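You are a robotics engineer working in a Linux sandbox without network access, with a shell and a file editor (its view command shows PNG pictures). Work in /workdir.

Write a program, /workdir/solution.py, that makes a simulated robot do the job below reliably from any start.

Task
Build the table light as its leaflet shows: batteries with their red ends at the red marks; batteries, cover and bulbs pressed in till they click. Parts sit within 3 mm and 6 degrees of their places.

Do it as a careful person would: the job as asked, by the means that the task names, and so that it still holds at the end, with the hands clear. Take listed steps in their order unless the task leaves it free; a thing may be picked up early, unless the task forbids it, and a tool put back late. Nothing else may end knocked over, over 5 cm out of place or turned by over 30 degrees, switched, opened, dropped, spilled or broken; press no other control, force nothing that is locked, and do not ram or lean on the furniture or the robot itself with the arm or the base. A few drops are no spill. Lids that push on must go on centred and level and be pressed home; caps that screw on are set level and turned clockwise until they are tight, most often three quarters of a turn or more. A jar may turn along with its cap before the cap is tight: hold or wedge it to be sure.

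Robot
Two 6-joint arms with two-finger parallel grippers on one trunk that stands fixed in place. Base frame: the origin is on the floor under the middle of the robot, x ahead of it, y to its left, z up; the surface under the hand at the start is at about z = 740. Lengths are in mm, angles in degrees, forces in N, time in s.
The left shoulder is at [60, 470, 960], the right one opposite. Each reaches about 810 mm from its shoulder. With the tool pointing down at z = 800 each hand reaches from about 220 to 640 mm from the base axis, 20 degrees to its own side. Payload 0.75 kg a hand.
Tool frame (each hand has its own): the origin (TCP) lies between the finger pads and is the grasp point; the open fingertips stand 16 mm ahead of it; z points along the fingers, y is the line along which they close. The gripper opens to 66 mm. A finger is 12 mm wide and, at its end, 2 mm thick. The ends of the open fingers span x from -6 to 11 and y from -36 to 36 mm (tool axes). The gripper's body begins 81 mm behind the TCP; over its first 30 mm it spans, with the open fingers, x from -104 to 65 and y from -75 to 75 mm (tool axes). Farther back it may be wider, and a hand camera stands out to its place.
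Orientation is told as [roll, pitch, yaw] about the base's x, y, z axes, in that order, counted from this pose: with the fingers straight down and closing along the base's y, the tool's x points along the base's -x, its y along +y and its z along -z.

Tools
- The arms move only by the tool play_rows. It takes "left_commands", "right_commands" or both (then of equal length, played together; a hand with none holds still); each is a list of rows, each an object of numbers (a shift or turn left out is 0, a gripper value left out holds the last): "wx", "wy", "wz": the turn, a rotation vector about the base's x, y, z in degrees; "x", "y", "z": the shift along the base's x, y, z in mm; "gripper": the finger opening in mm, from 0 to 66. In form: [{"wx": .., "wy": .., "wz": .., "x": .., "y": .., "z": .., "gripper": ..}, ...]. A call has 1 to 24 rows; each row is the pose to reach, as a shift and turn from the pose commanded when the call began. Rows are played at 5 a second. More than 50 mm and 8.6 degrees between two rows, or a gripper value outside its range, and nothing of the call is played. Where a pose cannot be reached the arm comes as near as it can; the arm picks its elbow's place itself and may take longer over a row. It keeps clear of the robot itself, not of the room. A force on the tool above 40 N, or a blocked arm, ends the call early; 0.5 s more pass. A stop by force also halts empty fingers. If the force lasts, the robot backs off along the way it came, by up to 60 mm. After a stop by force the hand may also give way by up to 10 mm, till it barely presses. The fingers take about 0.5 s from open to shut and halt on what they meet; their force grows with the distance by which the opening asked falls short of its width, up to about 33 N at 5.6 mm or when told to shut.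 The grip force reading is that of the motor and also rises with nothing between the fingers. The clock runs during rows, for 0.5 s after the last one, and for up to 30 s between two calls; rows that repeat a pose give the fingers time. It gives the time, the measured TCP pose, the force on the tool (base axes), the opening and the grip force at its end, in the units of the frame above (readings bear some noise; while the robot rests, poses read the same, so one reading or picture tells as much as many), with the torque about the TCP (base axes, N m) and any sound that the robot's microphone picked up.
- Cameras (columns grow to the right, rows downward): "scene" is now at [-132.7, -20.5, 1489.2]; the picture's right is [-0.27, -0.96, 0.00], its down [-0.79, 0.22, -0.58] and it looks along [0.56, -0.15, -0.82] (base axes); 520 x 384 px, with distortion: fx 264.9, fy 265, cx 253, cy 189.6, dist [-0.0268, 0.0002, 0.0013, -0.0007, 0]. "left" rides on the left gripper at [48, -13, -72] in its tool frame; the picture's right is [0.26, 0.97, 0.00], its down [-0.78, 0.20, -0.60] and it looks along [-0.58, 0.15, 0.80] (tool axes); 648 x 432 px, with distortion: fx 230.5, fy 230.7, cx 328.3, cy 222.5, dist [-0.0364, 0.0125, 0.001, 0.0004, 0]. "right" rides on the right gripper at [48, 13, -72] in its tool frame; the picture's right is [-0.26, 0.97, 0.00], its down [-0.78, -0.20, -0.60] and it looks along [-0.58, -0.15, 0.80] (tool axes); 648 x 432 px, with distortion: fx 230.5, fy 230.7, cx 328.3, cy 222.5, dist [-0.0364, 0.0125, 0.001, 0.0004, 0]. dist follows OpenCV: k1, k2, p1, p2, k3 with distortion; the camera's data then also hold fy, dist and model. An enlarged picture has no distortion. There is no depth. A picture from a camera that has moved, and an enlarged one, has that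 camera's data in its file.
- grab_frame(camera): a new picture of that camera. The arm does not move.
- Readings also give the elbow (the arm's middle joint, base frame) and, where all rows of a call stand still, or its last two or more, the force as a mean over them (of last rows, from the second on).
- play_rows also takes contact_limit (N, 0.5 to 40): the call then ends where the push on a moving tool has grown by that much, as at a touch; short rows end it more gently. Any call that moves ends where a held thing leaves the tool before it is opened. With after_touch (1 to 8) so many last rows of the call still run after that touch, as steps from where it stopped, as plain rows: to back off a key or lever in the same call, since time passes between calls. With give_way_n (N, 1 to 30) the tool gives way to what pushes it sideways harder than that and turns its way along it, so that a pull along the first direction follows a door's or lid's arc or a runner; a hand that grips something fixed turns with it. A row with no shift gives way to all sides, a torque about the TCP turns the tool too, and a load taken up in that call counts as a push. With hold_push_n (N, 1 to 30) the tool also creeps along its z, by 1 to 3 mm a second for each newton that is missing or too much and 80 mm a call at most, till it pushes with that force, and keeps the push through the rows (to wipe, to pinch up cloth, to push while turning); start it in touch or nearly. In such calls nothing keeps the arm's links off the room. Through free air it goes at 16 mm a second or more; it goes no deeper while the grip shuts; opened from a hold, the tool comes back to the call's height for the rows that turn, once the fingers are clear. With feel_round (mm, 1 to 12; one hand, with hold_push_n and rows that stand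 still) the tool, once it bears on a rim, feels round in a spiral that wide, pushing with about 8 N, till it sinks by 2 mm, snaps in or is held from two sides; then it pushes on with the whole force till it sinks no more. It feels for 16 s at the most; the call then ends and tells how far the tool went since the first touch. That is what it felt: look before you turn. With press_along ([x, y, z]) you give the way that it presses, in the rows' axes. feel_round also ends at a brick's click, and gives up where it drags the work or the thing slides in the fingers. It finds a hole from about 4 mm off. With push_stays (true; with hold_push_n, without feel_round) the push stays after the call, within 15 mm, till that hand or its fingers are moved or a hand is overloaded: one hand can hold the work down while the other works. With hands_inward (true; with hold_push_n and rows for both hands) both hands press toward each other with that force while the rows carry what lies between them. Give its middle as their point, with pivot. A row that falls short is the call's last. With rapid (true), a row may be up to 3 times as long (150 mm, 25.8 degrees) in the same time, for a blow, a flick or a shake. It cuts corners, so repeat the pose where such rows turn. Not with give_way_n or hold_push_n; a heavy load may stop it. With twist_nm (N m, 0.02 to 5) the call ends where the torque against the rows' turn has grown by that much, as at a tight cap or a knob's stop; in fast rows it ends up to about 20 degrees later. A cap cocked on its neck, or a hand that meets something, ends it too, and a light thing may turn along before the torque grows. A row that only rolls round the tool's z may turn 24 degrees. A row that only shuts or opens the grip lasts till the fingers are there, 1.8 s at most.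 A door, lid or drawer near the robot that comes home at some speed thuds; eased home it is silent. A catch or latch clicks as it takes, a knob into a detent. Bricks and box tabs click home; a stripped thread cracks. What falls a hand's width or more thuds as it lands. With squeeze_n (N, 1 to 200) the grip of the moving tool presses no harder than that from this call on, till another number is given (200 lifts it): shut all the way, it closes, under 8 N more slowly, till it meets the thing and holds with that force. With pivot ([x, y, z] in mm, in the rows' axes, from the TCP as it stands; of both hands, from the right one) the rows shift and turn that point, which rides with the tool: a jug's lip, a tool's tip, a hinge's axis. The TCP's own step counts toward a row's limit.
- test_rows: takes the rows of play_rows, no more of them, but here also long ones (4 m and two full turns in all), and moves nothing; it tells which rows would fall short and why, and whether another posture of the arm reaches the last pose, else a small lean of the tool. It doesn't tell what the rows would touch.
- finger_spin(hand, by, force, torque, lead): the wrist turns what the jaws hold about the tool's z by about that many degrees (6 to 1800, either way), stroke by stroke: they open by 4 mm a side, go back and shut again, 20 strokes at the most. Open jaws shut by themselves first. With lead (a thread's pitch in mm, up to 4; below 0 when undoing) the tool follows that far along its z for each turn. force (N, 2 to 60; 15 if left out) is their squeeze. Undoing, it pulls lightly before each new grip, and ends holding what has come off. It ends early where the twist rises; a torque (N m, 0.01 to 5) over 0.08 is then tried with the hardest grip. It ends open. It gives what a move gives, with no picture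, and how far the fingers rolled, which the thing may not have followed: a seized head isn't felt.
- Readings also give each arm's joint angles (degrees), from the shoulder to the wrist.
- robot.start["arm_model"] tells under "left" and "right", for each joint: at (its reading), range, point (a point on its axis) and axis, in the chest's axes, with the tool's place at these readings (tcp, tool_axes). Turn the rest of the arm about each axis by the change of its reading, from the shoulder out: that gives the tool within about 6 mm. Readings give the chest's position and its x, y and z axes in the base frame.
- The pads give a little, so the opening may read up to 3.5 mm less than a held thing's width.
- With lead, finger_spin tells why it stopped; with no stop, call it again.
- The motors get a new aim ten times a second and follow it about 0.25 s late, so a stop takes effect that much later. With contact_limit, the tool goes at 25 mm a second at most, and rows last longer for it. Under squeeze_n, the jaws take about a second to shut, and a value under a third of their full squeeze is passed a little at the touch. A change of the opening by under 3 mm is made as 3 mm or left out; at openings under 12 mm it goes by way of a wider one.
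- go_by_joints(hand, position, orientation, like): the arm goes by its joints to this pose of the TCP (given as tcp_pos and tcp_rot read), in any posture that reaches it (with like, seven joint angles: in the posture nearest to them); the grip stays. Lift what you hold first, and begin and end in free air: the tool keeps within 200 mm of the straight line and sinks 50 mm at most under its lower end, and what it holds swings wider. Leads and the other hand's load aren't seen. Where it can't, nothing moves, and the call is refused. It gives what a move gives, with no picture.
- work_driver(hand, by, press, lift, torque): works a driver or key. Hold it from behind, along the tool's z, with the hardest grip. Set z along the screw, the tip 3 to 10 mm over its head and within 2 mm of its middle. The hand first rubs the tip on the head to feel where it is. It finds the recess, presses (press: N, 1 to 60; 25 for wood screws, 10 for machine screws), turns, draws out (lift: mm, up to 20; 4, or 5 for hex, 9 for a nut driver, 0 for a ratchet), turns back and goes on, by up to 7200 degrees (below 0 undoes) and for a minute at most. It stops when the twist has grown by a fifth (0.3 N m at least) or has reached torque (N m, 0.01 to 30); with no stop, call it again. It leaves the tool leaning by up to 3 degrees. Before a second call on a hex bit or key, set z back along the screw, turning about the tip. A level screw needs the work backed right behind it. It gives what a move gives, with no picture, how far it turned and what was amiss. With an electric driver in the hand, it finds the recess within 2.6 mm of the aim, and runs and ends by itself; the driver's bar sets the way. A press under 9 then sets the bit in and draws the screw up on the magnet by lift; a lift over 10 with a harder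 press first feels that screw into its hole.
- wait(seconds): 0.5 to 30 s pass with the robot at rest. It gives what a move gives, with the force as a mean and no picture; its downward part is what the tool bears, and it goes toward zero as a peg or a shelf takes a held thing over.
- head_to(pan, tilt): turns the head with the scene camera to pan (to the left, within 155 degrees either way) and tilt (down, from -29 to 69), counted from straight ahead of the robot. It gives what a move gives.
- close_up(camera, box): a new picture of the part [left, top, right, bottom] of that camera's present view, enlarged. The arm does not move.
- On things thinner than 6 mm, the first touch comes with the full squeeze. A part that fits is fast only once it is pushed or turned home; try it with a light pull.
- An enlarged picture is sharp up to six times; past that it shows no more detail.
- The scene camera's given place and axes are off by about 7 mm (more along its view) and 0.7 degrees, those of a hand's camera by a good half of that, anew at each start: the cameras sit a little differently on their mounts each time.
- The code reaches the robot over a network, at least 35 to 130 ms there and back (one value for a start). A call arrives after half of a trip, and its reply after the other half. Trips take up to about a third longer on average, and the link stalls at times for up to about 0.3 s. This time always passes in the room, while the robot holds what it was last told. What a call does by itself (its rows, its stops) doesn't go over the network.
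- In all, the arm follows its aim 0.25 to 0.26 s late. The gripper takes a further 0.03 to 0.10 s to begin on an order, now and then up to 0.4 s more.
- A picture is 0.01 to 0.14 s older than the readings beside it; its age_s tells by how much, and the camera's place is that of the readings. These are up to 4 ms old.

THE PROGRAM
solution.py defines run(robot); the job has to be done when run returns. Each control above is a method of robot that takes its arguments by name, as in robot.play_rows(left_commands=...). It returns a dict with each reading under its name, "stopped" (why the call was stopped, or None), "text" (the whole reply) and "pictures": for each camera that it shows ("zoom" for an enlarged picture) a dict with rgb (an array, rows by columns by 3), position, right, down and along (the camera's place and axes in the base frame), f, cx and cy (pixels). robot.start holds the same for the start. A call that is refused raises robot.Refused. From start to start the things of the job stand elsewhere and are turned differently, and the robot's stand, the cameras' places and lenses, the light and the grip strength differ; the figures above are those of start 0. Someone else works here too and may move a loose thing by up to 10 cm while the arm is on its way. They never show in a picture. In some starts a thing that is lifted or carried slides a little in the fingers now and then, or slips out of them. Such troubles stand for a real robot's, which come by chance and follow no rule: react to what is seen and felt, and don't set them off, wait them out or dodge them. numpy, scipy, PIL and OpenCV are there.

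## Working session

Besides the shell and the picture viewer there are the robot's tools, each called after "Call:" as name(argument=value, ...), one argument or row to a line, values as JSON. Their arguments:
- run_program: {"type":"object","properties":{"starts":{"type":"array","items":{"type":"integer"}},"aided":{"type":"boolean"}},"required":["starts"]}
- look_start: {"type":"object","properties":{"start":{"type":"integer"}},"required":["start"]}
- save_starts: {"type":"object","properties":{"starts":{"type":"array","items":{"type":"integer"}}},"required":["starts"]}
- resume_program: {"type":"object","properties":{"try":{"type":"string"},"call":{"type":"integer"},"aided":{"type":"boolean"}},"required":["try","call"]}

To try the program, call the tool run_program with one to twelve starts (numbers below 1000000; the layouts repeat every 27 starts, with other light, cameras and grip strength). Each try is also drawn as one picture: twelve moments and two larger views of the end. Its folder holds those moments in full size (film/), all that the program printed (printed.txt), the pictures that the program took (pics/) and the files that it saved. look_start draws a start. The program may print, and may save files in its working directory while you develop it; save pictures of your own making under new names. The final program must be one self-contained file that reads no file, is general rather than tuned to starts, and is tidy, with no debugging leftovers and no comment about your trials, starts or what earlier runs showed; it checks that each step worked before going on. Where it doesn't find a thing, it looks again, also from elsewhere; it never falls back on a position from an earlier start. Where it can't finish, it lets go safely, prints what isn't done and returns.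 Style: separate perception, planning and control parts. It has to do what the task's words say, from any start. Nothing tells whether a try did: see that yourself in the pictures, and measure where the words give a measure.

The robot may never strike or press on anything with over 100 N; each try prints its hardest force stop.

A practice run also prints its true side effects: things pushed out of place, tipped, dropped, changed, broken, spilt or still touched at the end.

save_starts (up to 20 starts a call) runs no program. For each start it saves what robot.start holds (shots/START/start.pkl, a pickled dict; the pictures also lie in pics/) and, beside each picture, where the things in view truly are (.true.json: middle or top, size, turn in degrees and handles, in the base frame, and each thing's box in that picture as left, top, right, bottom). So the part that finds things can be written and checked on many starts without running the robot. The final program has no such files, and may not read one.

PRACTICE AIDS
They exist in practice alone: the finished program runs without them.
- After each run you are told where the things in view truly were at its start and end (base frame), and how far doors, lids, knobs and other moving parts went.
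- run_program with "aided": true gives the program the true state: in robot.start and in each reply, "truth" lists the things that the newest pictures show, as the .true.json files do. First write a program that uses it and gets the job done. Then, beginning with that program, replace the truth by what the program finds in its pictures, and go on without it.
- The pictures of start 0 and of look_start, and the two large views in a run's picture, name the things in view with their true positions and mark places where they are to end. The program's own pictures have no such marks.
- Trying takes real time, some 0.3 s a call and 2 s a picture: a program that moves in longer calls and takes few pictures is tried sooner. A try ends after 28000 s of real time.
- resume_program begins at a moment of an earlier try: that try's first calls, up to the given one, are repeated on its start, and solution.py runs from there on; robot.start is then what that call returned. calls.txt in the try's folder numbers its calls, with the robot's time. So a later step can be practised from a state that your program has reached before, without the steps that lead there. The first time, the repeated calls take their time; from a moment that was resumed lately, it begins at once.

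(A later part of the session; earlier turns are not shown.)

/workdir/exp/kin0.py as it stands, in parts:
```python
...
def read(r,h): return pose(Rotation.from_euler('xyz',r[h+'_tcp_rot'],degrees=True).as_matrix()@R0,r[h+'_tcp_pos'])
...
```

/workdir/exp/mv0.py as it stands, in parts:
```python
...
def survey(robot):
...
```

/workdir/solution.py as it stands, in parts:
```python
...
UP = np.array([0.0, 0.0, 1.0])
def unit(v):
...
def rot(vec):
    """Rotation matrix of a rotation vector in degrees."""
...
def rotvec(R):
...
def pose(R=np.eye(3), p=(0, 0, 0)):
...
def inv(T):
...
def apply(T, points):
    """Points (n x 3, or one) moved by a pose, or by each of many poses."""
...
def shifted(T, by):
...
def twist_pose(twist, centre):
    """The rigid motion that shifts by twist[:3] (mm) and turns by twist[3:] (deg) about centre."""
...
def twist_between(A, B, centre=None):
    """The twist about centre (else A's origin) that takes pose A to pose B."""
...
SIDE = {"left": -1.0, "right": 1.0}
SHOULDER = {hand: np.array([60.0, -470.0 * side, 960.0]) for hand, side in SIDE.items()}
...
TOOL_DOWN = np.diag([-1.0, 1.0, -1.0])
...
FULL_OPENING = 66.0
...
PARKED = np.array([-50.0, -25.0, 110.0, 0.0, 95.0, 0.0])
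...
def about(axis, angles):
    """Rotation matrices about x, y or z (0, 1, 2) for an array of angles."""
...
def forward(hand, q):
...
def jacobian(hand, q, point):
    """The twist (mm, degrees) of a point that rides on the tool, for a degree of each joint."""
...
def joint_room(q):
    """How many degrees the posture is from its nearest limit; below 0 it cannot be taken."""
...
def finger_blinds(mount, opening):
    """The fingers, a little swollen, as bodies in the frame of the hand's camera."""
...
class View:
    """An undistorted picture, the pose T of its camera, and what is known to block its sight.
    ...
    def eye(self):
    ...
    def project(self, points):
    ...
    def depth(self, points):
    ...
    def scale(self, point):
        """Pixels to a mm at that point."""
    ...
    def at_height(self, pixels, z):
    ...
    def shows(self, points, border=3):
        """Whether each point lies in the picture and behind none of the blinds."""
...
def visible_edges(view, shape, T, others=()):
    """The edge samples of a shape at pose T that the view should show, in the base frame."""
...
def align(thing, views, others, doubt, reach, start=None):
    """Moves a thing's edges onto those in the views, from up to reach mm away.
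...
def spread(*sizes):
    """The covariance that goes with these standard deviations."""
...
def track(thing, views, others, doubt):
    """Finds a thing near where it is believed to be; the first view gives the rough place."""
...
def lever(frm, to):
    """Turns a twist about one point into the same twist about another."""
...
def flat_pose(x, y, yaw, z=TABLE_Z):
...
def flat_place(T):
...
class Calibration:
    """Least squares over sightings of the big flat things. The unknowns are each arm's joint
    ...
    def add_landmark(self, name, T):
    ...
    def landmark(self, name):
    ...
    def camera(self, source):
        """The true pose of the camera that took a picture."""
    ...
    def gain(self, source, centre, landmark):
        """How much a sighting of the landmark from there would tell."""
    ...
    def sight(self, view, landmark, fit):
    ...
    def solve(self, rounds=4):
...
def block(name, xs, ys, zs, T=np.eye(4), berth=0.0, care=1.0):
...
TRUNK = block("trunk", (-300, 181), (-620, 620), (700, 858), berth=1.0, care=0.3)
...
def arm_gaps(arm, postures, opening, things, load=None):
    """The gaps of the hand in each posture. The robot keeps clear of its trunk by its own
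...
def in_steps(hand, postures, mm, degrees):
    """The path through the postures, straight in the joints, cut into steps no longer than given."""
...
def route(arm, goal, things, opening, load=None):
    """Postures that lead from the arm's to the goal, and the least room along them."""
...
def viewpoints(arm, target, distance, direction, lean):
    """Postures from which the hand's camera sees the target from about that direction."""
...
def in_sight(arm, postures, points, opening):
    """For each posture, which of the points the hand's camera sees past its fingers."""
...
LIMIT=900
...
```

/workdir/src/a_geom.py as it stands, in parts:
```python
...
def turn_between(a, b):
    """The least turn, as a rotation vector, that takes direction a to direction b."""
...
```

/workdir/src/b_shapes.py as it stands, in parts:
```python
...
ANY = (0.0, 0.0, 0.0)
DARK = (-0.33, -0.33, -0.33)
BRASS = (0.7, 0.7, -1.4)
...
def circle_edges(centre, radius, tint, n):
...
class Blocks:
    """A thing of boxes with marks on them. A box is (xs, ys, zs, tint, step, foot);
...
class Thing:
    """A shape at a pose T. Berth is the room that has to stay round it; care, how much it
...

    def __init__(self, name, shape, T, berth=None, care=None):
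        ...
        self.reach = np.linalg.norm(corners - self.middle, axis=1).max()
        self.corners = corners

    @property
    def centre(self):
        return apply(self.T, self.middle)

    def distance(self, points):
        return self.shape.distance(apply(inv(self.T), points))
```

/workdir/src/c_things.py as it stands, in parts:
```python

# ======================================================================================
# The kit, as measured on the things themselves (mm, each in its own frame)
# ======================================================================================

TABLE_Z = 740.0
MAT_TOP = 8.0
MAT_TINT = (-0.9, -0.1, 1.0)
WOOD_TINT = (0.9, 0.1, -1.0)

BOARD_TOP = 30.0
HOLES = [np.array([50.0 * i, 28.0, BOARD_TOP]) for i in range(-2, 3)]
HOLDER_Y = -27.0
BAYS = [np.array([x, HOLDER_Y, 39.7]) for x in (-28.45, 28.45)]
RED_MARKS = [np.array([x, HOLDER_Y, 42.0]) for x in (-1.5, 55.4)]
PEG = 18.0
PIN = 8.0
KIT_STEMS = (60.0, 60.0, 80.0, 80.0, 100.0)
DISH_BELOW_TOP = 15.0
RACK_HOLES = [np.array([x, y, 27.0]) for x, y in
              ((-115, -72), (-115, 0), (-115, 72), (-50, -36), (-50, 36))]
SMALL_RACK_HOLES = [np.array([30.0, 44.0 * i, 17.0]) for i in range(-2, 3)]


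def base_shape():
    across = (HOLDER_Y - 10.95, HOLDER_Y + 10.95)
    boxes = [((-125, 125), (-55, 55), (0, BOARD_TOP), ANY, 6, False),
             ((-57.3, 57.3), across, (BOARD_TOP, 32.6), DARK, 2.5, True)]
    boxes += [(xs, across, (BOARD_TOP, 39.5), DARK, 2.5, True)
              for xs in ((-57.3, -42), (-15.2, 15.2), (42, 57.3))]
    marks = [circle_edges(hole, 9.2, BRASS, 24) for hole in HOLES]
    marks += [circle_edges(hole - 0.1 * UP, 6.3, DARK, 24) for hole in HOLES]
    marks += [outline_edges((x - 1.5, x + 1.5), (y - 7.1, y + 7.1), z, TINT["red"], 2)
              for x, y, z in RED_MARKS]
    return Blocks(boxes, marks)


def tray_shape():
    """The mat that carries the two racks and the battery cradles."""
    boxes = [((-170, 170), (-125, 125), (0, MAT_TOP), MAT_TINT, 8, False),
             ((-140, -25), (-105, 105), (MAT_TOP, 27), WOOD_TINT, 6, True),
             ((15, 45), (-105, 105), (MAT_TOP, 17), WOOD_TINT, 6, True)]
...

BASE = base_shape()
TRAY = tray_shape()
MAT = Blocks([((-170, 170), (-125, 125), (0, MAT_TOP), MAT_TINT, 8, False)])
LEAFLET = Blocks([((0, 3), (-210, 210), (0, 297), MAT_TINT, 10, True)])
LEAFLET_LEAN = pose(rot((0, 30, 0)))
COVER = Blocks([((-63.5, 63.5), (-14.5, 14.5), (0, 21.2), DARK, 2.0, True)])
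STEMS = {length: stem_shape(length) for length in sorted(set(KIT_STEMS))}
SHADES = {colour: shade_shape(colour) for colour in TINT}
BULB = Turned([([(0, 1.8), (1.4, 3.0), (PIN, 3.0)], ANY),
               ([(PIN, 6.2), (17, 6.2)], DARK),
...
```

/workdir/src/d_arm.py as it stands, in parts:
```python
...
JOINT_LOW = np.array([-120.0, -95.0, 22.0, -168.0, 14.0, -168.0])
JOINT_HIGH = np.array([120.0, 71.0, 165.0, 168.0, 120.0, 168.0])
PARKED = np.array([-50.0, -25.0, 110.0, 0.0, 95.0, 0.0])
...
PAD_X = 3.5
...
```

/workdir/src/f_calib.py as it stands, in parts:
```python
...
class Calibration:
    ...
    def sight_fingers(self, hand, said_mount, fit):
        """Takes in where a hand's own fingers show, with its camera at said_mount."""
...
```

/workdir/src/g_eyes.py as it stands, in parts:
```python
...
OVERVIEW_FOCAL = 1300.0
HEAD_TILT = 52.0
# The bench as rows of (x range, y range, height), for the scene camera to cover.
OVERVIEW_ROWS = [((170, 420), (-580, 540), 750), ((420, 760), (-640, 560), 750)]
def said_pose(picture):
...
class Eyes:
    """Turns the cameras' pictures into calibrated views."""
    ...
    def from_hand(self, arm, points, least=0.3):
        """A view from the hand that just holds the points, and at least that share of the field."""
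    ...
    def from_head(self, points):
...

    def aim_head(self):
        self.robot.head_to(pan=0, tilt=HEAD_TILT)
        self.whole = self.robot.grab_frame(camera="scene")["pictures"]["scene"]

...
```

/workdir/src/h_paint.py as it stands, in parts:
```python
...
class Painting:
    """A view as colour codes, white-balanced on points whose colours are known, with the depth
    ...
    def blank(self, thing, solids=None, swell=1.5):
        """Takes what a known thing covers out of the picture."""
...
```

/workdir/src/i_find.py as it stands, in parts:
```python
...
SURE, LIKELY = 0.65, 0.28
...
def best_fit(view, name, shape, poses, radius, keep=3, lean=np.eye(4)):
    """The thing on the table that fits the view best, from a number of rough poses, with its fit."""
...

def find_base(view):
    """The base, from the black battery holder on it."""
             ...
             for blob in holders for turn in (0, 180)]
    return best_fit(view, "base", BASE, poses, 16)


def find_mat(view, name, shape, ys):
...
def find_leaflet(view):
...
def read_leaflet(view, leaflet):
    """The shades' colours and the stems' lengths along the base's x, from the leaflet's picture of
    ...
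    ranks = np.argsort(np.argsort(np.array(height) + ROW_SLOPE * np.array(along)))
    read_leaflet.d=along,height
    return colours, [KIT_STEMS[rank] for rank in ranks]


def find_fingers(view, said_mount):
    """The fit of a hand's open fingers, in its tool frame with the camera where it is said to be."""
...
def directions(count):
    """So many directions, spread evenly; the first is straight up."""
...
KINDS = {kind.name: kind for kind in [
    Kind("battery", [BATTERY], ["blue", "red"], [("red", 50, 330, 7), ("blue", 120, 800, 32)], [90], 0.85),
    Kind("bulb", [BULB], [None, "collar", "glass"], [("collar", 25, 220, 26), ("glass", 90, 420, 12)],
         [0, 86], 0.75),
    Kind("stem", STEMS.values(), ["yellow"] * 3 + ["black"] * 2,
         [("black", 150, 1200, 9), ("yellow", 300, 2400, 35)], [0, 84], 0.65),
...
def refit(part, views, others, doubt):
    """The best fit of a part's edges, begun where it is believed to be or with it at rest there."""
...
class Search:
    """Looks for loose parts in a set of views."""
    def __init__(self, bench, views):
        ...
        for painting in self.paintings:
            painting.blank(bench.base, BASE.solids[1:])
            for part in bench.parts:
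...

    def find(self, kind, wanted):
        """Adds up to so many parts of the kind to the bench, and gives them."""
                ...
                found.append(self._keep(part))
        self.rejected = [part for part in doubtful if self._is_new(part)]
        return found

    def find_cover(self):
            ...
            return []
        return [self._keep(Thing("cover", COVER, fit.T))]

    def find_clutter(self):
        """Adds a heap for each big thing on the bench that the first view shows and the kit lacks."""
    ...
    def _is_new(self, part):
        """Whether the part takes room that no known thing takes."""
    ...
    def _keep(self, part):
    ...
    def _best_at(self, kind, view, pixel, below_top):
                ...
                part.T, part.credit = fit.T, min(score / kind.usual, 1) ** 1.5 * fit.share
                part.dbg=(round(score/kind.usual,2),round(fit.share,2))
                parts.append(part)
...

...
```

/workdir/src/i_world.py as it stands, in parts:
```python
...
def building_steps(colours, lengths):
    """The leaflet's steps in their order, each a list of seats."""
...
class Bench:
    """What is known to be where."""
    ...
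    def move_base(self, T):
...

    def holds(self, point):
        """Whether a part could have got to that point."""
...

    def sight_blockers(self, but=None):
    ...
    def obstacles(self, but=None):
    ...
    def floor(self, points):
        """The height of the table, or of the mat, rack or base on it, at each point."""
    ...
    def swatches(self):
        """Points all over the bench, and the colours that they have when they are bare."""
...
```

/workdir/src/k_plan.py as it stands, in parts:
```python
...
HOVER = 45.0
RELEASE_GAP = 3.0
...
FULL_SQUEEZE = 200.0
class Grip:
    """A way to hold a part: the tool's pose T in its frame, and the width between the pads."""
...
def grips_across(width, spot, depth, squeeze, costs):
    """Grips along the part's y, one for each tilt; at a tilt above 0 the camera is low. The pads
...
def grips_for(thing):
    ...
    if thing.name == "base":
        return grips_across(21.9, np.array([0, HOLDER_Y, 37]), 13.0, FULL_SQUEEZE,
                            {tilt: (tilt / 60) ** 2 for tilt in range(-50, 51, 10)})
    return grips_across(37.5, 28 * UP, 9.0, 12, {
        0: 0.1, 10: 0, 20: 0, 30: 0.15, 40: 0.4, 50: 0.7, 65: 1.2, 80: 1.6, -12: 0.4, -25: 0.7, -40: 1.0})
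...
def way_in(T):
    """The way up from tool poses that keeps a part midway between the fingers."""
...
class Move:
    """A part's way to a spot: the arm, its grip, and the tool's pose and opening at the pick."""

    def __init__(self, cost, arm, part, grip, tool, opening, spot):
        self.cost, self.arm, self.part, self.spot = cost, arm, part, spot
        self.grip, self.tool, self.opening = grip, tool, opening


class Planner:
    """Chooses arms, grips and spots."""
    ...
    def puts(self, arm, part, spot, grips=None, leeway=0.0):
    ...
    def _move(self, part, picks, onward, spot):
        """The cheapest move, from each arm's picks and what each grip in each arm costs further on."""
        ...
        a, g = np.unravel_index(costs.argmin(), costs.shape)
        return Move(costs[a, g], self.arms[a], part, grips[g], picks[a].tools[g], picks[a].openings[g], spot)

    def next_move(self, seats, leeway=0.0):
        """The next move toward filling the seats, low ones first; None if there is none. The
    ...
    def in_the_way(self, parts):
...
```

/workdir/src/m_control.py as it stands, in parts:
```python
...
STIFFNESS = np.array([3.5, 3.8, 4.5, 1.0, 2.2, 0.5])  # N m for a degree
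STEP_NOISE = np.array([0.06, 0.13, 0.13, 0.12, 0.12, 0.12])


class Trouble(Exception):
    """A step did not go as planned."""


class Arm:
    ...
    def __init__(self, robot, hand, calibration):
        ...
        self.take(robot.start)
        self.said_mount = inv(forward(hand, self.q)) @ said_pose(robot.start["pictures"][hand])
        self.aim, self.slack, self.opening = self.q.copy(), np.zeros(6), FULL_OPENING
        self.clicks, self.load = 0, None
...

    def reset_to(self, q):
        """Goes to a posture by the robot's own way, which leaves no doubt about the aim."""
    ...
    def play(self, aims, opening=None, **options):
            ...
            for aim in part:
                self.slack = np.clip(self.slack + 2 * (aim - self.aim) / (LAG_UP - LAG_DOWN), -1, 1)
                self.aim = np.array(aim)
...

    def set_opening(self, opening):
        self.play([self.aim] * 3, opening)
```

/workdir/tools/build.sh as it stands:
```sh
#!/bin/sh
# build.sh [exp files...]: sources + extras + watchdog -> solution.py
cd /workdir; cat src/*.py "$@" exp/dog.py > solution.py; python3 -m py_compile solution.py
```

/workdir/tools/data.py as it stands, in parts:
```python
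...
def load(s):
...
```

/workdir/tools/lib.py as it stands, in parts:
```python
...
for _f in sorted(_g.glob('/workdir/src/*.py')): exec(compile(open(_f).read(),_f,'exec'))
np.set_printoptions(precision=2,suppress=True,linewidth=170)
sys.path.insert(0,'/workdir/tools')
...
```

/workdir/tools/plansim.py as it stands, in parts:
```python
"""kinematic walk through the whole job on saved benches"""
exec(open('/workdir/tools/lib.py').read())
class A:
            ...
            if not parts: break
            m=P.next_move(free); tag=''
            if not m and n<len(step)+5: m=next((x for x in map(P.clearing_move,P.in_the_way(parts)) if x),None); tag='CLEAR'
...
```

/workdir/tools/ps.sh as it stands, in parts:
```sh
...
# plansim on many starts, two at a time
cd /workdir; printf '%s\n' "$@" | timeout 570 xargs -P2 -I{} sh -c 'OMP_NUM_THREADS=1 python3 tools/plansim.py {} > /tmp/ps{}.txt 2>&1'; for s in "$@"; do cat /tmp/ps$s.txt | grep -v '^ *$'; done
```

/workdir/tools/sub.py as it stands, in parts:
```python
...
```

```bash
cd /workdir && python3 - <<'E'
exec(open('tools/sub.py').read())
sub('src/d_arm.py',('120.0, 71.0, 165.0','120.0, 70.5, 165.0'))
sub('src/k_plan.py',('''        return grips_across(21.9, np.array([0, HOLDER_Y, 37]), 13.0, FULL_SQUEEZE,
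                            {tilt: (tilt / 60) ** 2 for tilt in range(-50, 51, 10)})
''','''        return [grip for x in (0, -49, 49) for grip in grips_across(
            21.9, np.array([x, HOLDER_Y, 37]), 13.0, FULL_SQUEEZE,
            {tilt: (tilt / 60) ** 2 + abs(x) / 40 for tilt in range(-50, 51, 10)})]
'''))
sub('tools/plansim.py',("m=P.next_move(free); tag=''","m=P.next_move(free) or P.next_move(free,2.5); tag=''"))
E
tools/ps.sh 3 4 9 0 2>&1 | cut -c1-260 | tail -40; python3 - <<'E'
import pickle
L=pickle.load(open('/workdir/runs/007_start6/survey.pkl','rb')); print(L[1]['pictures']['zoom']['rgb'].shape, L[1]['pictures']['zoom']['f'])
E
cat tools/mock0.py | head -50; tail -5 runs/013_start1/calls.txt | cut -c1-400
```

```text
3: [ 558.   14. -178.] c19 drag l [ 474.   16. -163.] c4 >bulL7.3 >redR6.5 redL3.2 26s
4: [551. -28.  94.] c24 drag r [330. -22.  94.] c2 >bulL5.3e 42s
9: [ 369.  -22. -141.] c2 >bulL6.0e 35s
0: [ 514. -184.  163.] c28 drag r [ 402. -109.  178.] c11 CLEARsteR1.3 CLEARsteL0.2h >batL12.0 >batL7.2e >batL7.4 >bulR5.4 >bulR5.8e >bulL7.5 63s
(385, 520, 3) 1228.2
"""kinematic dry run of solution.py: no physics, blank pictures"""
import sys,pickle,time,os,numpy as np
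sys.path.insert(0,'/workdir/tools'); import tr
K={}; exec(open('/workdir/src/a_geom.py').read()+open('/workdir/exp/kin0.py').read(),K)
class Mock:
    class Refused(Exception): pass
    def __init__(s,st):
        s.start=pickle.load(open(f'/workdir/shots/{st}/start.pkl','rb')); os.chdir('/workdir'); s.truth=tr.truth(st); s.start['truth']=s.truth; s.t=0; s.n=0
        s.T={h:K['read'](s.start,h) for h in('left','right')}; s.q={h:K['jq'](s.start,h) for h in s.T}; s.w={h:66. for h in s.T}
    def rep(s,**k):
        s.n+=1; r=dict(s.start,time=s.t,pictures={},truth=s.truth)
        for h,T in s.T.items():
            with np.errstate(invalid='ignore'): q=K['ik'](h,T,s.q[h])
            if np.isfinite(q).all(): s.q[h]=q
            else: print('mock: unreachable',h,T[:3,3])
            r[h+'_tcp_pos']=T[:3,3].tolist(); r[h+'_tcp_rot']=K['rpy'](T); r[h+'_joint angles']=np.insert(s.q[h],2,0).tolist(); r[h+'_width']=s.w[h]; r[h+'_mean force']=[0,0,0]
        r.update(k); return r
    def go_by_joints(s,hand,position,orientation,like=None):
        s.T[hand]=K['read']({'a_tcp_pos':position,'a_tcp_rot':orientation},'a'); s.t+=3
        if like: s.q[hand]=np.delete(like,2)
        return s.rep()
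    def play_rows(s,left_commands=None,right_commands=None,rapid=False,**k):
        for h,rows in(('left',left_commands),('right',right_commands)):
            if not rows: continue
            assert 1<=len(rows)<=24; T0=s.T[h]; P=T0; m=3 if rapid else 1
            for x in rows:
                T=K['pose'](K['rot']([x.get(a,0) for a in('wx','wy','wz')])@T0[:3,:3],T0[:3,3]+[x.get(a,0) for a in 'xyz'])
                assert np.linalg.norm(T[:3,3]-P[:3,3])<=50*m and np.linalg.norm(K['rotvec'](T[:3,:3]@P[:3,:3].T))<=8.6*m; P=T
                if 'gripper' in x: assert 0<=x['gripper']<=66; s.w[h]=x['gripper']
                with np.errstate(invalid='ignore'): q=K['ik'](h,T,s.q[h])
                if np.isfinite(q).all(): s.q[h]=q
            s.T[h]=P; n=len(rows)
        s.t+=.2*n+.6; return s.rep()
    def head_to(s,pan,tilt): return s.rep()
    def wait(s,seconds): s.t+=seconds; return s.rep()
    def pic(s,c):
        p=dict(s.start['pictures'][c])
        if c!='scene':
            T=s.T[c]; g=1 if c=='right' else -1
            p.update(position=K['apply'](T,[48,13*g,-72]),right=T[:3,:3]@[-.26*g,.97,0],down=T[:3,:3]@[-.78,-.2*g,-.6],along=T[:3,:3]@[-.58,-.15*g,.8])
        return p
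    def grab_frame(s,camera): return dict(pictures={camera:s.pic(camera)})
    def close_up(s,camera,box): return dict(pictures={'zoom':s.pic(camera)})
for st in sys.argv[1:]:
    m=Mock(int(st)); G={}; exec(open('/workdir/solution.py').read(),G); os.makedirs('/tmp/mock',exist_ok=True); os.chdir('/tmp/mock'); t=time.time(); G['run'](m); print('mock',st,'calls',m.n,'sim',round(m.t),'cpu',round(time.time()-t,1))
35 44.4 s play_rows
36 44.5 s close_up
37 47.2 s play_rows
38 47.4 s close_up
39 50.9 s play_rows
```

```bash
cd /workdir && python3 - <<'E'
exec(open('tools/sub.py').read())
sub('src/c_things.py',('''def base_shape():
    across = (HOLDER_Y - 10.95, HOLDER_Y + 10.95)
    boxes = [((-125, 125), (-55, 55), (0, BOARD_TOP), ANY, 6, False),
             ((-57.3, 57.3), across, (BOARD_TOP, 32.6), DARK, 2.5, True)]
    boxes += [(xs, across, (BOARD_TOP, 39.5), DARK, 2.5, True)
              for xs in ((-57.3, -42), (-15.2, 15.2), (42, 57.3))]
    marks = [circle_edges(hole, 9.2, BRASS, 24) for hole in HOLES]
    marks += [circle_edges(hole - 0.1 * UP, 6.3, DARK, 24) for hole in HOLES]
''','''def base_shape(covered):
    boxes = [((-125, 125), (-55, 55), (0, BOARD_TOP), ANY, 6, False)]
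    marks = [circle_edges(hole, 9.2, BRASS, 24) for hole in HOLES]
    marks += [circle_edges(hole - 0.1 * UP, 6.3, DARK, 24) for hole in HOLES]
    if covered:
        bounds = COVER.bounds[0] + [[0], [HOLDER_Y], [BOARD_TOP]]
        return Blocks(boxes + [(*bounds, DARK, 2.5, True)], marks)
    across = (HOLDER_Y - 10.95, HOLDER_Y + 10.95)
    boxes += [((-57.3, 57.3), across, (BOARD_TOP, 32.6), DARK, 2.5, True)]
    boxes += [(xs, across, (BOARD_TOP, 39.5), DARK, 2.5, True)
              for xs in ((-57.3, -42), (-15.2, 15.2), (42, 57.3))]
'''),('''COVER = Blocks([((-63.5, 63.5), (-14.5, 14.5), (0, 21.2), DARK, 2.0, True)])
''',''),('BASE = base_shape()\n','''COVER = Blocks([((-63.5, 63.5), (-14.5, 14.5), (0, 21.2), DARK, 2.0, True)])
BASE = base_shape(covered=False)
COVERED_BASE = base_shape(covered=True)
'''))
sub('src/i_find.py',('    read_leaflet.d=along,height\n',''),("        self.rejected = [part for part in doubtful if self._is_new(part)]\n","        self.rejected = [part for part in doubtful if self._is_new(part)]  #D\n"),
("part.dbg=(round(score/kind.usual,2),round(fit.share,2))","part.dbg=(round(score/kind.usual,2),round(fit.share,2))  #D"),
('def find_base(view):','def find_base(view, shape):'),('best_fit(view, "base", BASE, poses, 16)','best_fit(view, "base", shape, poses, 16)'),
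('painting.blank(bench.base, BASE.solids[1:])','painting.blank(bench.base, bench.base.shape.solids[1:])'),
('''        return [self._keep(Thing("cover", COVER, fit.T))]''','''        return [self._keep(Thing("cover", COVER, fit.T))]'''))
sub('src/b_shapes.py',("        self.corners = corners\n","        self.corners, self.credit = corners, 1.0\n"))
open('src/i_gauge.py','w').write('''

# ======================================================================================
# Perception, part 6: measuring a known thing from close by
# ======================================================================================

GRIP_PLAY = spread(2.5, 0.5, 2.5, 3, 9, 2)  # how a part may sit between the pads, in the tool's axes


def likeness_of(part, view, bench):
    """How well a part's colours show in the view where it is believed to be; 1 is usual."""
    if part.name not in KINDS:
        return 1.0
    kind = KINDS[part.name]
    stencil = next(stencil for stencil in kind.stencils if stencil.shape is part.shape)
    painting = Painting(view, *bench.swatches(), (bench.tray, bench.base, bench.leaflet))
    for other in bench.parts:
        if other is not part and view.depth(other.centre) < view.depth(part.centre):
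            painting.blank(other)
    return stencil.likeness([painting], part.T[None, :3, 3], part.T[None, :3, 2])[0] / kind.usual


def gauge_loose(part, view, bench):
    """Sets a loose part's pose by a close view, and tells whether it is there."""
    others = bench.sight_blockers(but=part)
    fit = track(part, [view], others, spread(4, 4, 2, 6, 6, 6))
    part.T = fit.T
    if part.name in KINDS:
        fit = refit(part, [view], others, spread(2, 2, 1.5, 5, 5, 5))
        part.T = fit.T
    likeness = likeness_of(part, view, bench)
    note('loose', view, [part], others, share=fit.share, n=fit.count, like=likeness)  #D
    return fit.count > 15 and fit.share > 0.45 and likeness * fit.share > 0.3


def gauge_held(part, view, tool, others, play=GRIP_PLAY):
    """The fit of a part that is believed to sit between the pads of the tool."""
    pads = apply(tool, (PAD_X, 0, 10))
    J = lever(pads, part.centre) @ block_diag(tool[:3, :3], tool[:3, :3])
    doubt, best = J @ play @ J.T, None
    for swing in (0, -14, 14, -30, 30):
        start = twist_pose(np.r_[0, 0, 0, swing * tool[:3, 1]], pads) @ part.T
        for reach in (3.0, 7.0):
            fit = align(part, [view], others, doubt, reach, start)
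            best = fit if best is None or fit.share > best.share + 0.03 else best
            if best.share > 0.78:
                return best
    return best


def gauge_guide(guide, view, others):
    """The fit of the thing that a part is to go on or into."""
    sway = 1.5 if guide.name == "stem" else 0.6
    fit = track(guide, [view], others, spread(4, 4, 2.5, sway, sway, 2))
    return align(guide, [view], others, spread(5, 5, 3, sway, sway, 2), 1.5, fit.T)


def like(shape, T, near):
    """Of the poses in which a part looks as it does at T, the one closest to near."""
    if isinstance(shape, Turned):
        return pose(rot(turn_between(near[:3, 2], T[:3, 2])) @ near[:3, :3], T[:3, 3])
    return T if T[:3, 0] @ near[:3, 0] > 0 else T @ pose(about(2, 180.0))
''')
sub('src/i_world.py',('''    def holds(self, point):''','''    def seat(self, part, seat):
        seat.part = part
        if seat.name == "cover":
            self.base.shape = COVERED_BASE
            self.parts = self.loose

    def settle(self, part):
        """Sets a part that is seen just over or under what it rests on onto that; gives by how much
        it was seen higher."""
        corners = apply(part.T, part.corners)
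        over = (corners[:, 2] - self.floor(corners)).min()
        over = over if abs(over) < 4 else 0.0
        part.T = shifted(part.T, -over * UP)
        return over

    def missing(self):
        """How many parts of each kind are needed and not known."""
        names = [seat.name for seat in self.seats if seat.part is None]
        loose = [part.name for part in self.loose]
        return {name: names.count(name) - loose.count(name) for name in names
                if names.count(name) > loose.count(name)}

    def holds(self, point):'''))
sub('src/k_plan.py',('''    """A part's way to a spot: the arm, its grip, and the tool's pose and opening at the pick."""

    def __init__(self, cost, arm, part, grip, tool, opening, spot):
        self.cost, self.arm, self.part, self.spot = cost, arm, part, spot
''','''    """A part's way to a spot: the arm, its grip, and the tool's pose and opening at the pick.
    Onward tells what each grip in each arm would cost from there on."""

    def __init__(self, cost, arm, part, grip, tool, opening, spot, onward):
        self.cost, self.arm, self.part, self.spot, self.onward = cost, arm, part, spot, onward
'''),('picks[a].openings[g], spot)','picks[a].openings[g], spot,\n                    onward)'),
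('''    def next_move(self''','''    def revised(self, move):
        """The move, suited to where its part is now seen; it keeps its grip if it can."""
        for leeway in (0.0, 2.5):
            picks = [self.picks(arm, move.part, leeway) for arm in self.arms]
            for pick in picks:
                pick.costs += 0.02 * np.minimum([np.linalg.norm(twist_between(move.tool, T)) for T in pick.tools], 50)
            better = self._move(move.part, picks, move.onward, move.spot)
            if np.isfinite(better.cost):
                return better
        return None

    def look_posture(self, move):
        """A posture near the pick from which the part shows well."""
        arm, part, things = move.arm, move.part, self.bench.obstacles()
        hover = shifted(move.tool, HOVER * way_in(move.tool))
        tools = np.array([hover] + [shifted(move.tool @ pose(p=(-x, 0, -z)), up * UP)
                                    for x in (-12, 8, 28) for z in (25, 45, 70) for up in (10, 35)])
        q = arm.posture_for(tools)
        room = arm_gaps(arm, q, FULL_OPENING, things).min(axis=1)
        others = self.bench.sight_blockers(but=part)
        shown = np.array([len(visible_edges(arm.view_from(T), part.shape, part.T, others)) for T in tools])
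        score = shown / max(shown.max(), 1) - np.linalg.norm(tools[:, :3, 3] - hover[:3, 3], axis=1) / 250
        score -= np.maximum(8 - room, 0) / 5 + np.maximum(3 - joint_room(q), 0)
        return q[score.argmax()]

    def next_move(self'''))
s=open('src/m_control.py').read()
s=s.replace('''STEP_NOISE =''','''PLAY = LAG_UP - LAG_DOWN
STEP_NOISE =''').replace('(LAG_UP - LAG_DOWN)','PLAY')
s=s.replace('''        self.said_mount = inv(forward(hand, self.q)) @ said_pose(robot.start["pictures"][hand])
''','''        self.lens = robot.start["pictures"][hand]
        self.said_mount = inv(forward(hand, self.q)) @ said_pose(self.lens)
''').replace('''    def reset_to(''','''    def view_from(self, T):
        """A stand-in for the view that the open hand's camera would have with the tool at T."""
        return View(self.lens["rgb"], 1.1 * self.lens["f"], (self.lens["cx"], self.lens["cy"]), T @ self.mount,
                    finger_blinds(self.mount, FULL_OPENING))

    def reset_to(''')
s=s[:s.index('    def set_opening')]+'''    @property
    def sag(self):
        """How far the aim is off the joints in free air, apart from their play."""
        return self.aim - self.q - self.slack * PLAY / 2

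    def glide(self, T, step=10.0, sag=None, **options):
        """Moves the tool straight to T, at step mm a row, aiming as far off as the joints now sag."""
        twist, sag = twist_between(self.tool, T), self.sag if sag is None else sag
        count = int(max(np.linalg.norm(twist[:3]) / step, np.linalg.norm(twist[3:]) / 5)) + 1
        slack, at, aims = self.slack, self.q, []
        for k in range(1, count + 1):
            q = self.posture_for(twist_pose(twist * k / count, self.tool[:3, 3]) @ self.tool)
            slack = np.clip(slack + (q - at) / 0.08, -1, 1)
            aims.append(q + sag + slack * PLAY / 2)
            at = q
        self.play(in_steps(self.hand, [self.aim, *aims], 49, 8.4)[1:], **options)

    def nudge(self, T, point, weights, tries=6):
        """Brings the tool to T in small steps, each by the joints that can make it most surely,
        until the twist left at a point of the tool, times the weights, is under 1."""
        for _ in range(tries):
            centre = apply(self.tool, point)
            miss = weights * twist_between(self.tool, T, centre)
            if np.linalg.norm(miss) < 1:
                break
            J = weights[:, None] * jacobian(self.hand, self.q + self.offsets, centre)
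            used = J * JOINT_SETS[:, None]
            across = np.swapaxes(used, 1, 2)
            steps = np.linalg.solve(across @ used + 0.1 * np.eye(6), (across @ miss)[..., None])[..., 0]
            noise = STEP_NOISE * JOINT_SETS * (1 + np.abs(np.sign(steps) - self.slack) / 2)
            step = steps[(((miss - steps @ J.T) ** 2).sum(axis=1) + noise ** 2 @ (J ** 2).sum(axis=0) / 3).argmin()]
            q0, a0, s0 = self.q, self.aim, self.slack  #D
            self.play([self.aim + step + (step != 0) * (np.sign(step) - self.slack) * PLAY / 2] * 2)
            note('~nudge', hand=self.hand, q=q0, step=step, slack=s0, daim=self.aim - a0, dq=self.q - q0, lag=self.aim - self.q, miss=miss / weights)  #D
        return np.linalg.norm(weights * twist_between(self.tool, T, apply(self.tool, point)))

    def press(self, aim, point, newtons):
        """Presses straight down at a point of the tool, from the aim at which it just touches."""
        J = jacobian(self.hand, self.q + self.offsets, apply(self.tool, point))
        lean = -newtons * np.degrees(J[2]) / 1000 / STIFFNESS
        self.play(np.linspace(self.aim, aim + lean, 4)[[1, 2, 3, 3]])

    def relax(self, sag):
        """Takes the load off the tool and leaves it where it is."""
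        self.play(np.linspace(self.aim, self.q + sag, 4)[1:])
        self.slack = np.zeros(6)

    def set_opening(self, opening, **options):
        self.play([self.aim] * 3, opening, **options)
'''
s=s.replace('''

class Trouble''','''JOINT_SETS = (np.arange(1, 64)[:, None] >> np.arange(6)) & 1


class Trouble''')
open('src/m_control.py','w').write(s)
open('src/n_scout.py','w').write('''

# ======================================================================================
# Control, part 2: looking round the bench
# ======================================================================================

ROOF = block("roof", (150, 760), (-700, 700), (700, 882))
# Where a hand looks at its side of the bench: (x from the middle of the mat, distance, lean).
SIDE_STOPS = [(0, 330, 20), (110, 290, 30), (-130, 290, 30), (0, 300, 35)]
BASE_STOPS = [(260, 45), (230, 55)]
HEAD_POSES = [(0, 52), (-7, 47), (7, 57)]


class Crew:
    """Both arms and the cameras. One arm works at a time, while the other is parked."""

    def __init__(self, robot):
        self.calibration = Calibration()
        self.eyes = Eyes(robot, self.calibration)
        self.arms = [Arm(robot, hand, self.calibration) for hand in SIDE]

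    def travel(self, arm, goal, things, opening=None):
        self.park(things, but=arm)
        way, room = route(arm, goal, things, max(arm.width, opening or 0), arm.load)
        note('travel', goal=goal.round(), room=room, n=len(way)) if room < 3 else None  #D
        arm.follow(way, opening, speed=90 if arm.load is None else 44, rest=1)

    def park(self, things, but=None):
        for arm in self.arms:
            if arm is not but and np.abs(arm.q - PARKED).max() > 10:
                arm.follow(route(arm, PARKED, things, arm.width, arm.load)[0], speed=90)


class Scout:
    """Finds out what is where."""

    def __init__(self, crew):
        self.crew, self.calibration, self.eyes = crew, crew.calibration, crew.eyes
        self.bench, self.marks, self.views = None, [], []

    def survey(self):
        """Maps the bench, calibrates the arms on it and reads the leaflet; gives the leaflet's steps."""
        for arm in self.crew.arms:
            arm.reset_to(PARKED)
        steps = None
        for pan, tilt in HEAD_POSES:
            self.eyes.aim_head(pan, tilt)
            if self.bench is None:
                self._map_bench()
            if self.bench is not None:
                steps = self._read_leaflet()
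            if steps:
                break
        else:
            raise Trouble("the base, the mats or the leaflet cannot be made out")
        self.bench.seats = [seat for step in steps for seat in step]
        self._tour(self.crew.arms, calibrating=True)
        self.marks.remove(self.bench.base)
        self._search()
        return steps

    def _map_bench(self):
        view = self.eyes.overview()
        found = [find_base(view, BASE)]
        if found[0][0] is None:
            return
        y, aside = found[0][0].T[1, 3], np.arange(190, 350, 60)
        found += [find_mat(view, "tray", TRAY, y + aside), find_mat(view, "mat", MAT, y - aside)]
        wide = self.eyes.from_head([(x, y, z) for x, z in ((590, TABLE_Z), (900, 1020)) for y in (-420, 400)])
        leaflet = find_leaflet(wide)[0]
        note('wide', wide, [leaflet] if leaflet else [])  #D
        if leaflet is None or any(thing is None for thing, _ in found):
            return
        for thing, fit in found:
            self.calibration.add_landmark(thing.name, thing.T)
            self.calibration.sight(view, thing.name, fit)
        self.calibration.solve()
        self.marks, self.views = [thing for thing, _ in found], [view]
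        self.bench = Bench(*self.marks, leaflet)
        self.leaflet_seen = (wide, inv(wide.T) @ leaflet.T)

    def _read_leaflet(self):
        wide, seen = self.leaflet_seen
        leaflet = self.bench.leaflet
        leaflet.T = self.calibration.camera(wide.source) @ seen
        view = self.eyes.from_head(apply(leaflet.T, [(0, y, z) for y in (-215, 215) for z in (-5, 300)]))
        leaflet.T = track(leaflet, [view], (), spread(4, 4, 4, 0.5, 0.5, 1)).T
        self.leaflet_seen = (view, inv(view.T) @ leaflet.T)
        reading = read_leaflet(view, leaflet)
        note('leaflet', view, [leaflet], reading=reading)  #D
        return reading and building_steps(*reading)

    def _side_of(self, arm):
        """The mat on an arm's side, and spots all over the ground where parts of that side may be."""
        mat, ys = (self.bench.tray, (-240, 201)) if arm.hand == "left" else (self.bench.mat, (-160, 201))
        return mat, apply(mat.T, [(x, y, 10) for x in range(-200, 201, 40) for y in range(*ys, 40)])

    def _cover(self, views, spots):
        """How well the views show each spot; each steep view adds 1."""
        return sum((view.shows(spots) * np.clip((unit(view.eye - spots)[:, 2] - 0.6) / 0.3, 0, 1)
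                    for view in views if view.source[0] != "scene"), np.zeros(len(spots)))

    def _tour(self, arms, calibrating=False):
        for arm in arms:
            mat = self._side_of(arm)[0]
            for k, (x, distance, lean) in enumerate(SIDE_STOPS):
                self.look_at(arm, apply(mat.T, (x, 0, 15)), distance, lean, mat, calibrating)
                if calibrating and arm.hand not in self.calibration.mounts:
                    self._sight_fingers(arm)
                if calibrating and k % 2 == 0:
                    self.look_at(arm, self.bench.base.centre, *BASE_STOPS[k // 2], self.bench.base, True)

    def _sight_fingers(self, arm):
        ends = [(x, y, z) for x in (-15, 18) for y in (-52, 52) for z in (-14, 20)]
        view = self.eyes.from_hand(arm, apply(arm.tool, ends))
        fit = find_fingers(view, arm.said_mount)
        note('fingers', view, share=fit.share, n=fit.count, off=twist_between(np.eye(4), fit.T))  #D
        if fit.share > 0.7:
            self.calibration.sight_fingers(arm.hand, arm.said_mount, fit)

    def look_at(self, arm, target, distance, lean, mark=None, calibrating=False):
        """Takes a view of the target from above; None if the arm finds no place for that."""
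        bench, calibration = self.bench, self.calibration
        things = [ROOF, TRUNK, Thing("leaflet", LEAFLET, bench.leaflet.T, berth=25.0)]
        q = np.vstack([viewpoints(arm, target, distance * k, -UP, lean) for k in (1, 1.25)])
        q = q[arm_gaps(arm, q, FULL_OPENING, things).min(axis=1) > 0] if len(q) else q
        if not len(q):
            return None
        spots = apply(mark.T, mark.corners) if mark is bench.base else self._side_of(arm)[1]
        spots = spots if mark else target + 50 * directions(20) * [1, 1, 0.3]
        eyes = (arm.tool_at(q) @ arm.mount)[:, None, :3, 3]
        cover = in_sight(arm, q, spots, FULL_OPENING) * np.clip((unit(eyes - spots)[..., 2] - 0.6) / 0.3, 0, 1)
        score = (3 if mark is bench.base else 20) * (cover * 0.3 ** self._cover(self.views, spots)).mean(axis=1)
        score -= np.abs(q - arm.q).max(axis=1) / 100
        if calibrating:
            score += [calibration.gain((arm.hand, each, forward(arm.hand, each) @ arm.said_mount), target, mark.name)
                      for each in q]
        self.crew.travel(arm, q[score.argmax()], things, FULL_OPENING)
        view = self.eyes.from_hand(arm, np.vstack([target, spots[in_sight(arm, arm.q[None], spots, FULL_OPENING)[0]]]), 0.55)
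        sighted = [self._sight(view, thing) for thing in sorted(self.marks, key=lambda thing: thing is not mark)]
        note('tour', view, self.marks, hand=arm.hand, q=arm.q.round(), ok=sighted)  #D
        if any(sighted) or not calibrating:
            self.views.append(view)
        return view

    def _sight(self, view, mark):
        """Betters the calibration by a landmark, if the view shows enough of it."""
        calibration = self.calibration
        if len(visible_edges(view, mark.shape, mark.T)) < 50 or view.scale(mark.centre) < 0.7:
            return False
        doubt = 2 * calibration.doubt(view.source, mark.centre, mark.name)
        fit = align(mark, [view], (), doubt + spread(3, 3, 3, 1, 1, 1), 2, track(mark, [view], (), doubt).T)
        if fit.share < 0.6 or fit.count < 50:
            return False
        calibration.sight(view, mark.name, fit)
        calibration.solve()
        for thing in self.marks:
            thing.T = calibration.landmark(thing.name)
        for each in (view, *self.views):
            each.T = calibration.camera(each.source)
        leaflet_view, seen = self.leaflet_seen
        self.bench.leaflet.T = calibration.camera(leaflet_view.source) @ seen
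        return True

    def _search(self, rounds=3):
        """Finds the loose parts in the views, and looks again where some are missing or doubtful."""
        bench, checked = self.bench, []
        for more in range(rounds, -1, -1):
            bench.parts = [part for part in bench.parts if part not in bench.loose or part.credit > SURE]
            search = Search(bench, self.views)
            if "cover" in bench.missing():
                search.find_cover()
            if not bench.clutter and self.views[0].source[0] == "scene":
                search.find_clutter()
            for name in sorted(set(bench.missing()) & set(KINDS), key=lambda name: -KINDS[name].stencils[0].shape.radius):
                search.find(KINDS[name], bench.missing()[name])
            for part in bench.loose:
                bench.settle(part)
            doubtful = [part.centre for part in bench.loose if part.credit <= SURE
                        and all(np.linalg.norm(part.centre - point) > 25 for point in checked)]
            note('search', missing=bench.missing(), doubtful=[(p.name, p.centre.round(), round(p.credit, 2)) for p in bench.loose if p.credit <= SURE])  #D
            if not more or not (doubtful or bench.missing()):
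                break
            for point in doubtful[:3]:
                checked.append(point)
                self._look_closer(point)
            for arm in self._arms_for(bench.missing()):
                spots = self._side_of(arm)[1]
                for _ in range(2):
                    nearby = np.linalg.norm(spots[:, None] - spots, axis=2) < 70
                    self._look_closer(spots[(nearby @ 0.2 ** self._cover(self.views, spots)).argmax()])

    def _arms_for(self, names):
        hands = {"right" if name == "cover" or "shade" in name else "left" for name in names}
        return [arm for arm in self.crew.arms if arm.hand in hands]

    def _look_closer(self, point):
        for arm in sorted(self.crew.arms, key=lambda arm: np.linalg.norm(SHOULDER[arm.hand] - point)):
            if self.look_at(arm, point, 230, 45) is not None:
                return

    def seek(self, lost):
        """Seeks a part that is not where it was: round there first, then all over the bench."""
        self.bench.parts, self.views = [part for part in self.bench.parts if part is not lost], []
        self._look_closer(lost.centre)
        if self.views:
            self._search(rounds=0)
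        if lost.name in self.bench.missing() or any(part.credit <= SURE for part in self.bench.loose):
            self.take_stock()

    def take_stock(self):
        """Forgets the loose parts, and finds them and the base afresh."""
        bench = self.bench
        self.crew.park(bench.obstacles())
        self.eyes.aim_head(*HEAD_POSES[0])
        self.views = [self.eyes.overview()]
        bench.parts = [part for part in bench.parts if part not in bench.loose]
        self.find_base(self.views[0])
        self._tour(self._arms_for(bench.missing()))
        self._search()

    def find_base(self, overview=None):
        """Finds the base again, near where it was or else anywhere on the bench."""
        bench, base = self.bench, self.bench.base
        riders = [part for part in bench.parts if part not in bench.loose]
        for pan, tilt in HEAD_POSES:
            if overview is None:
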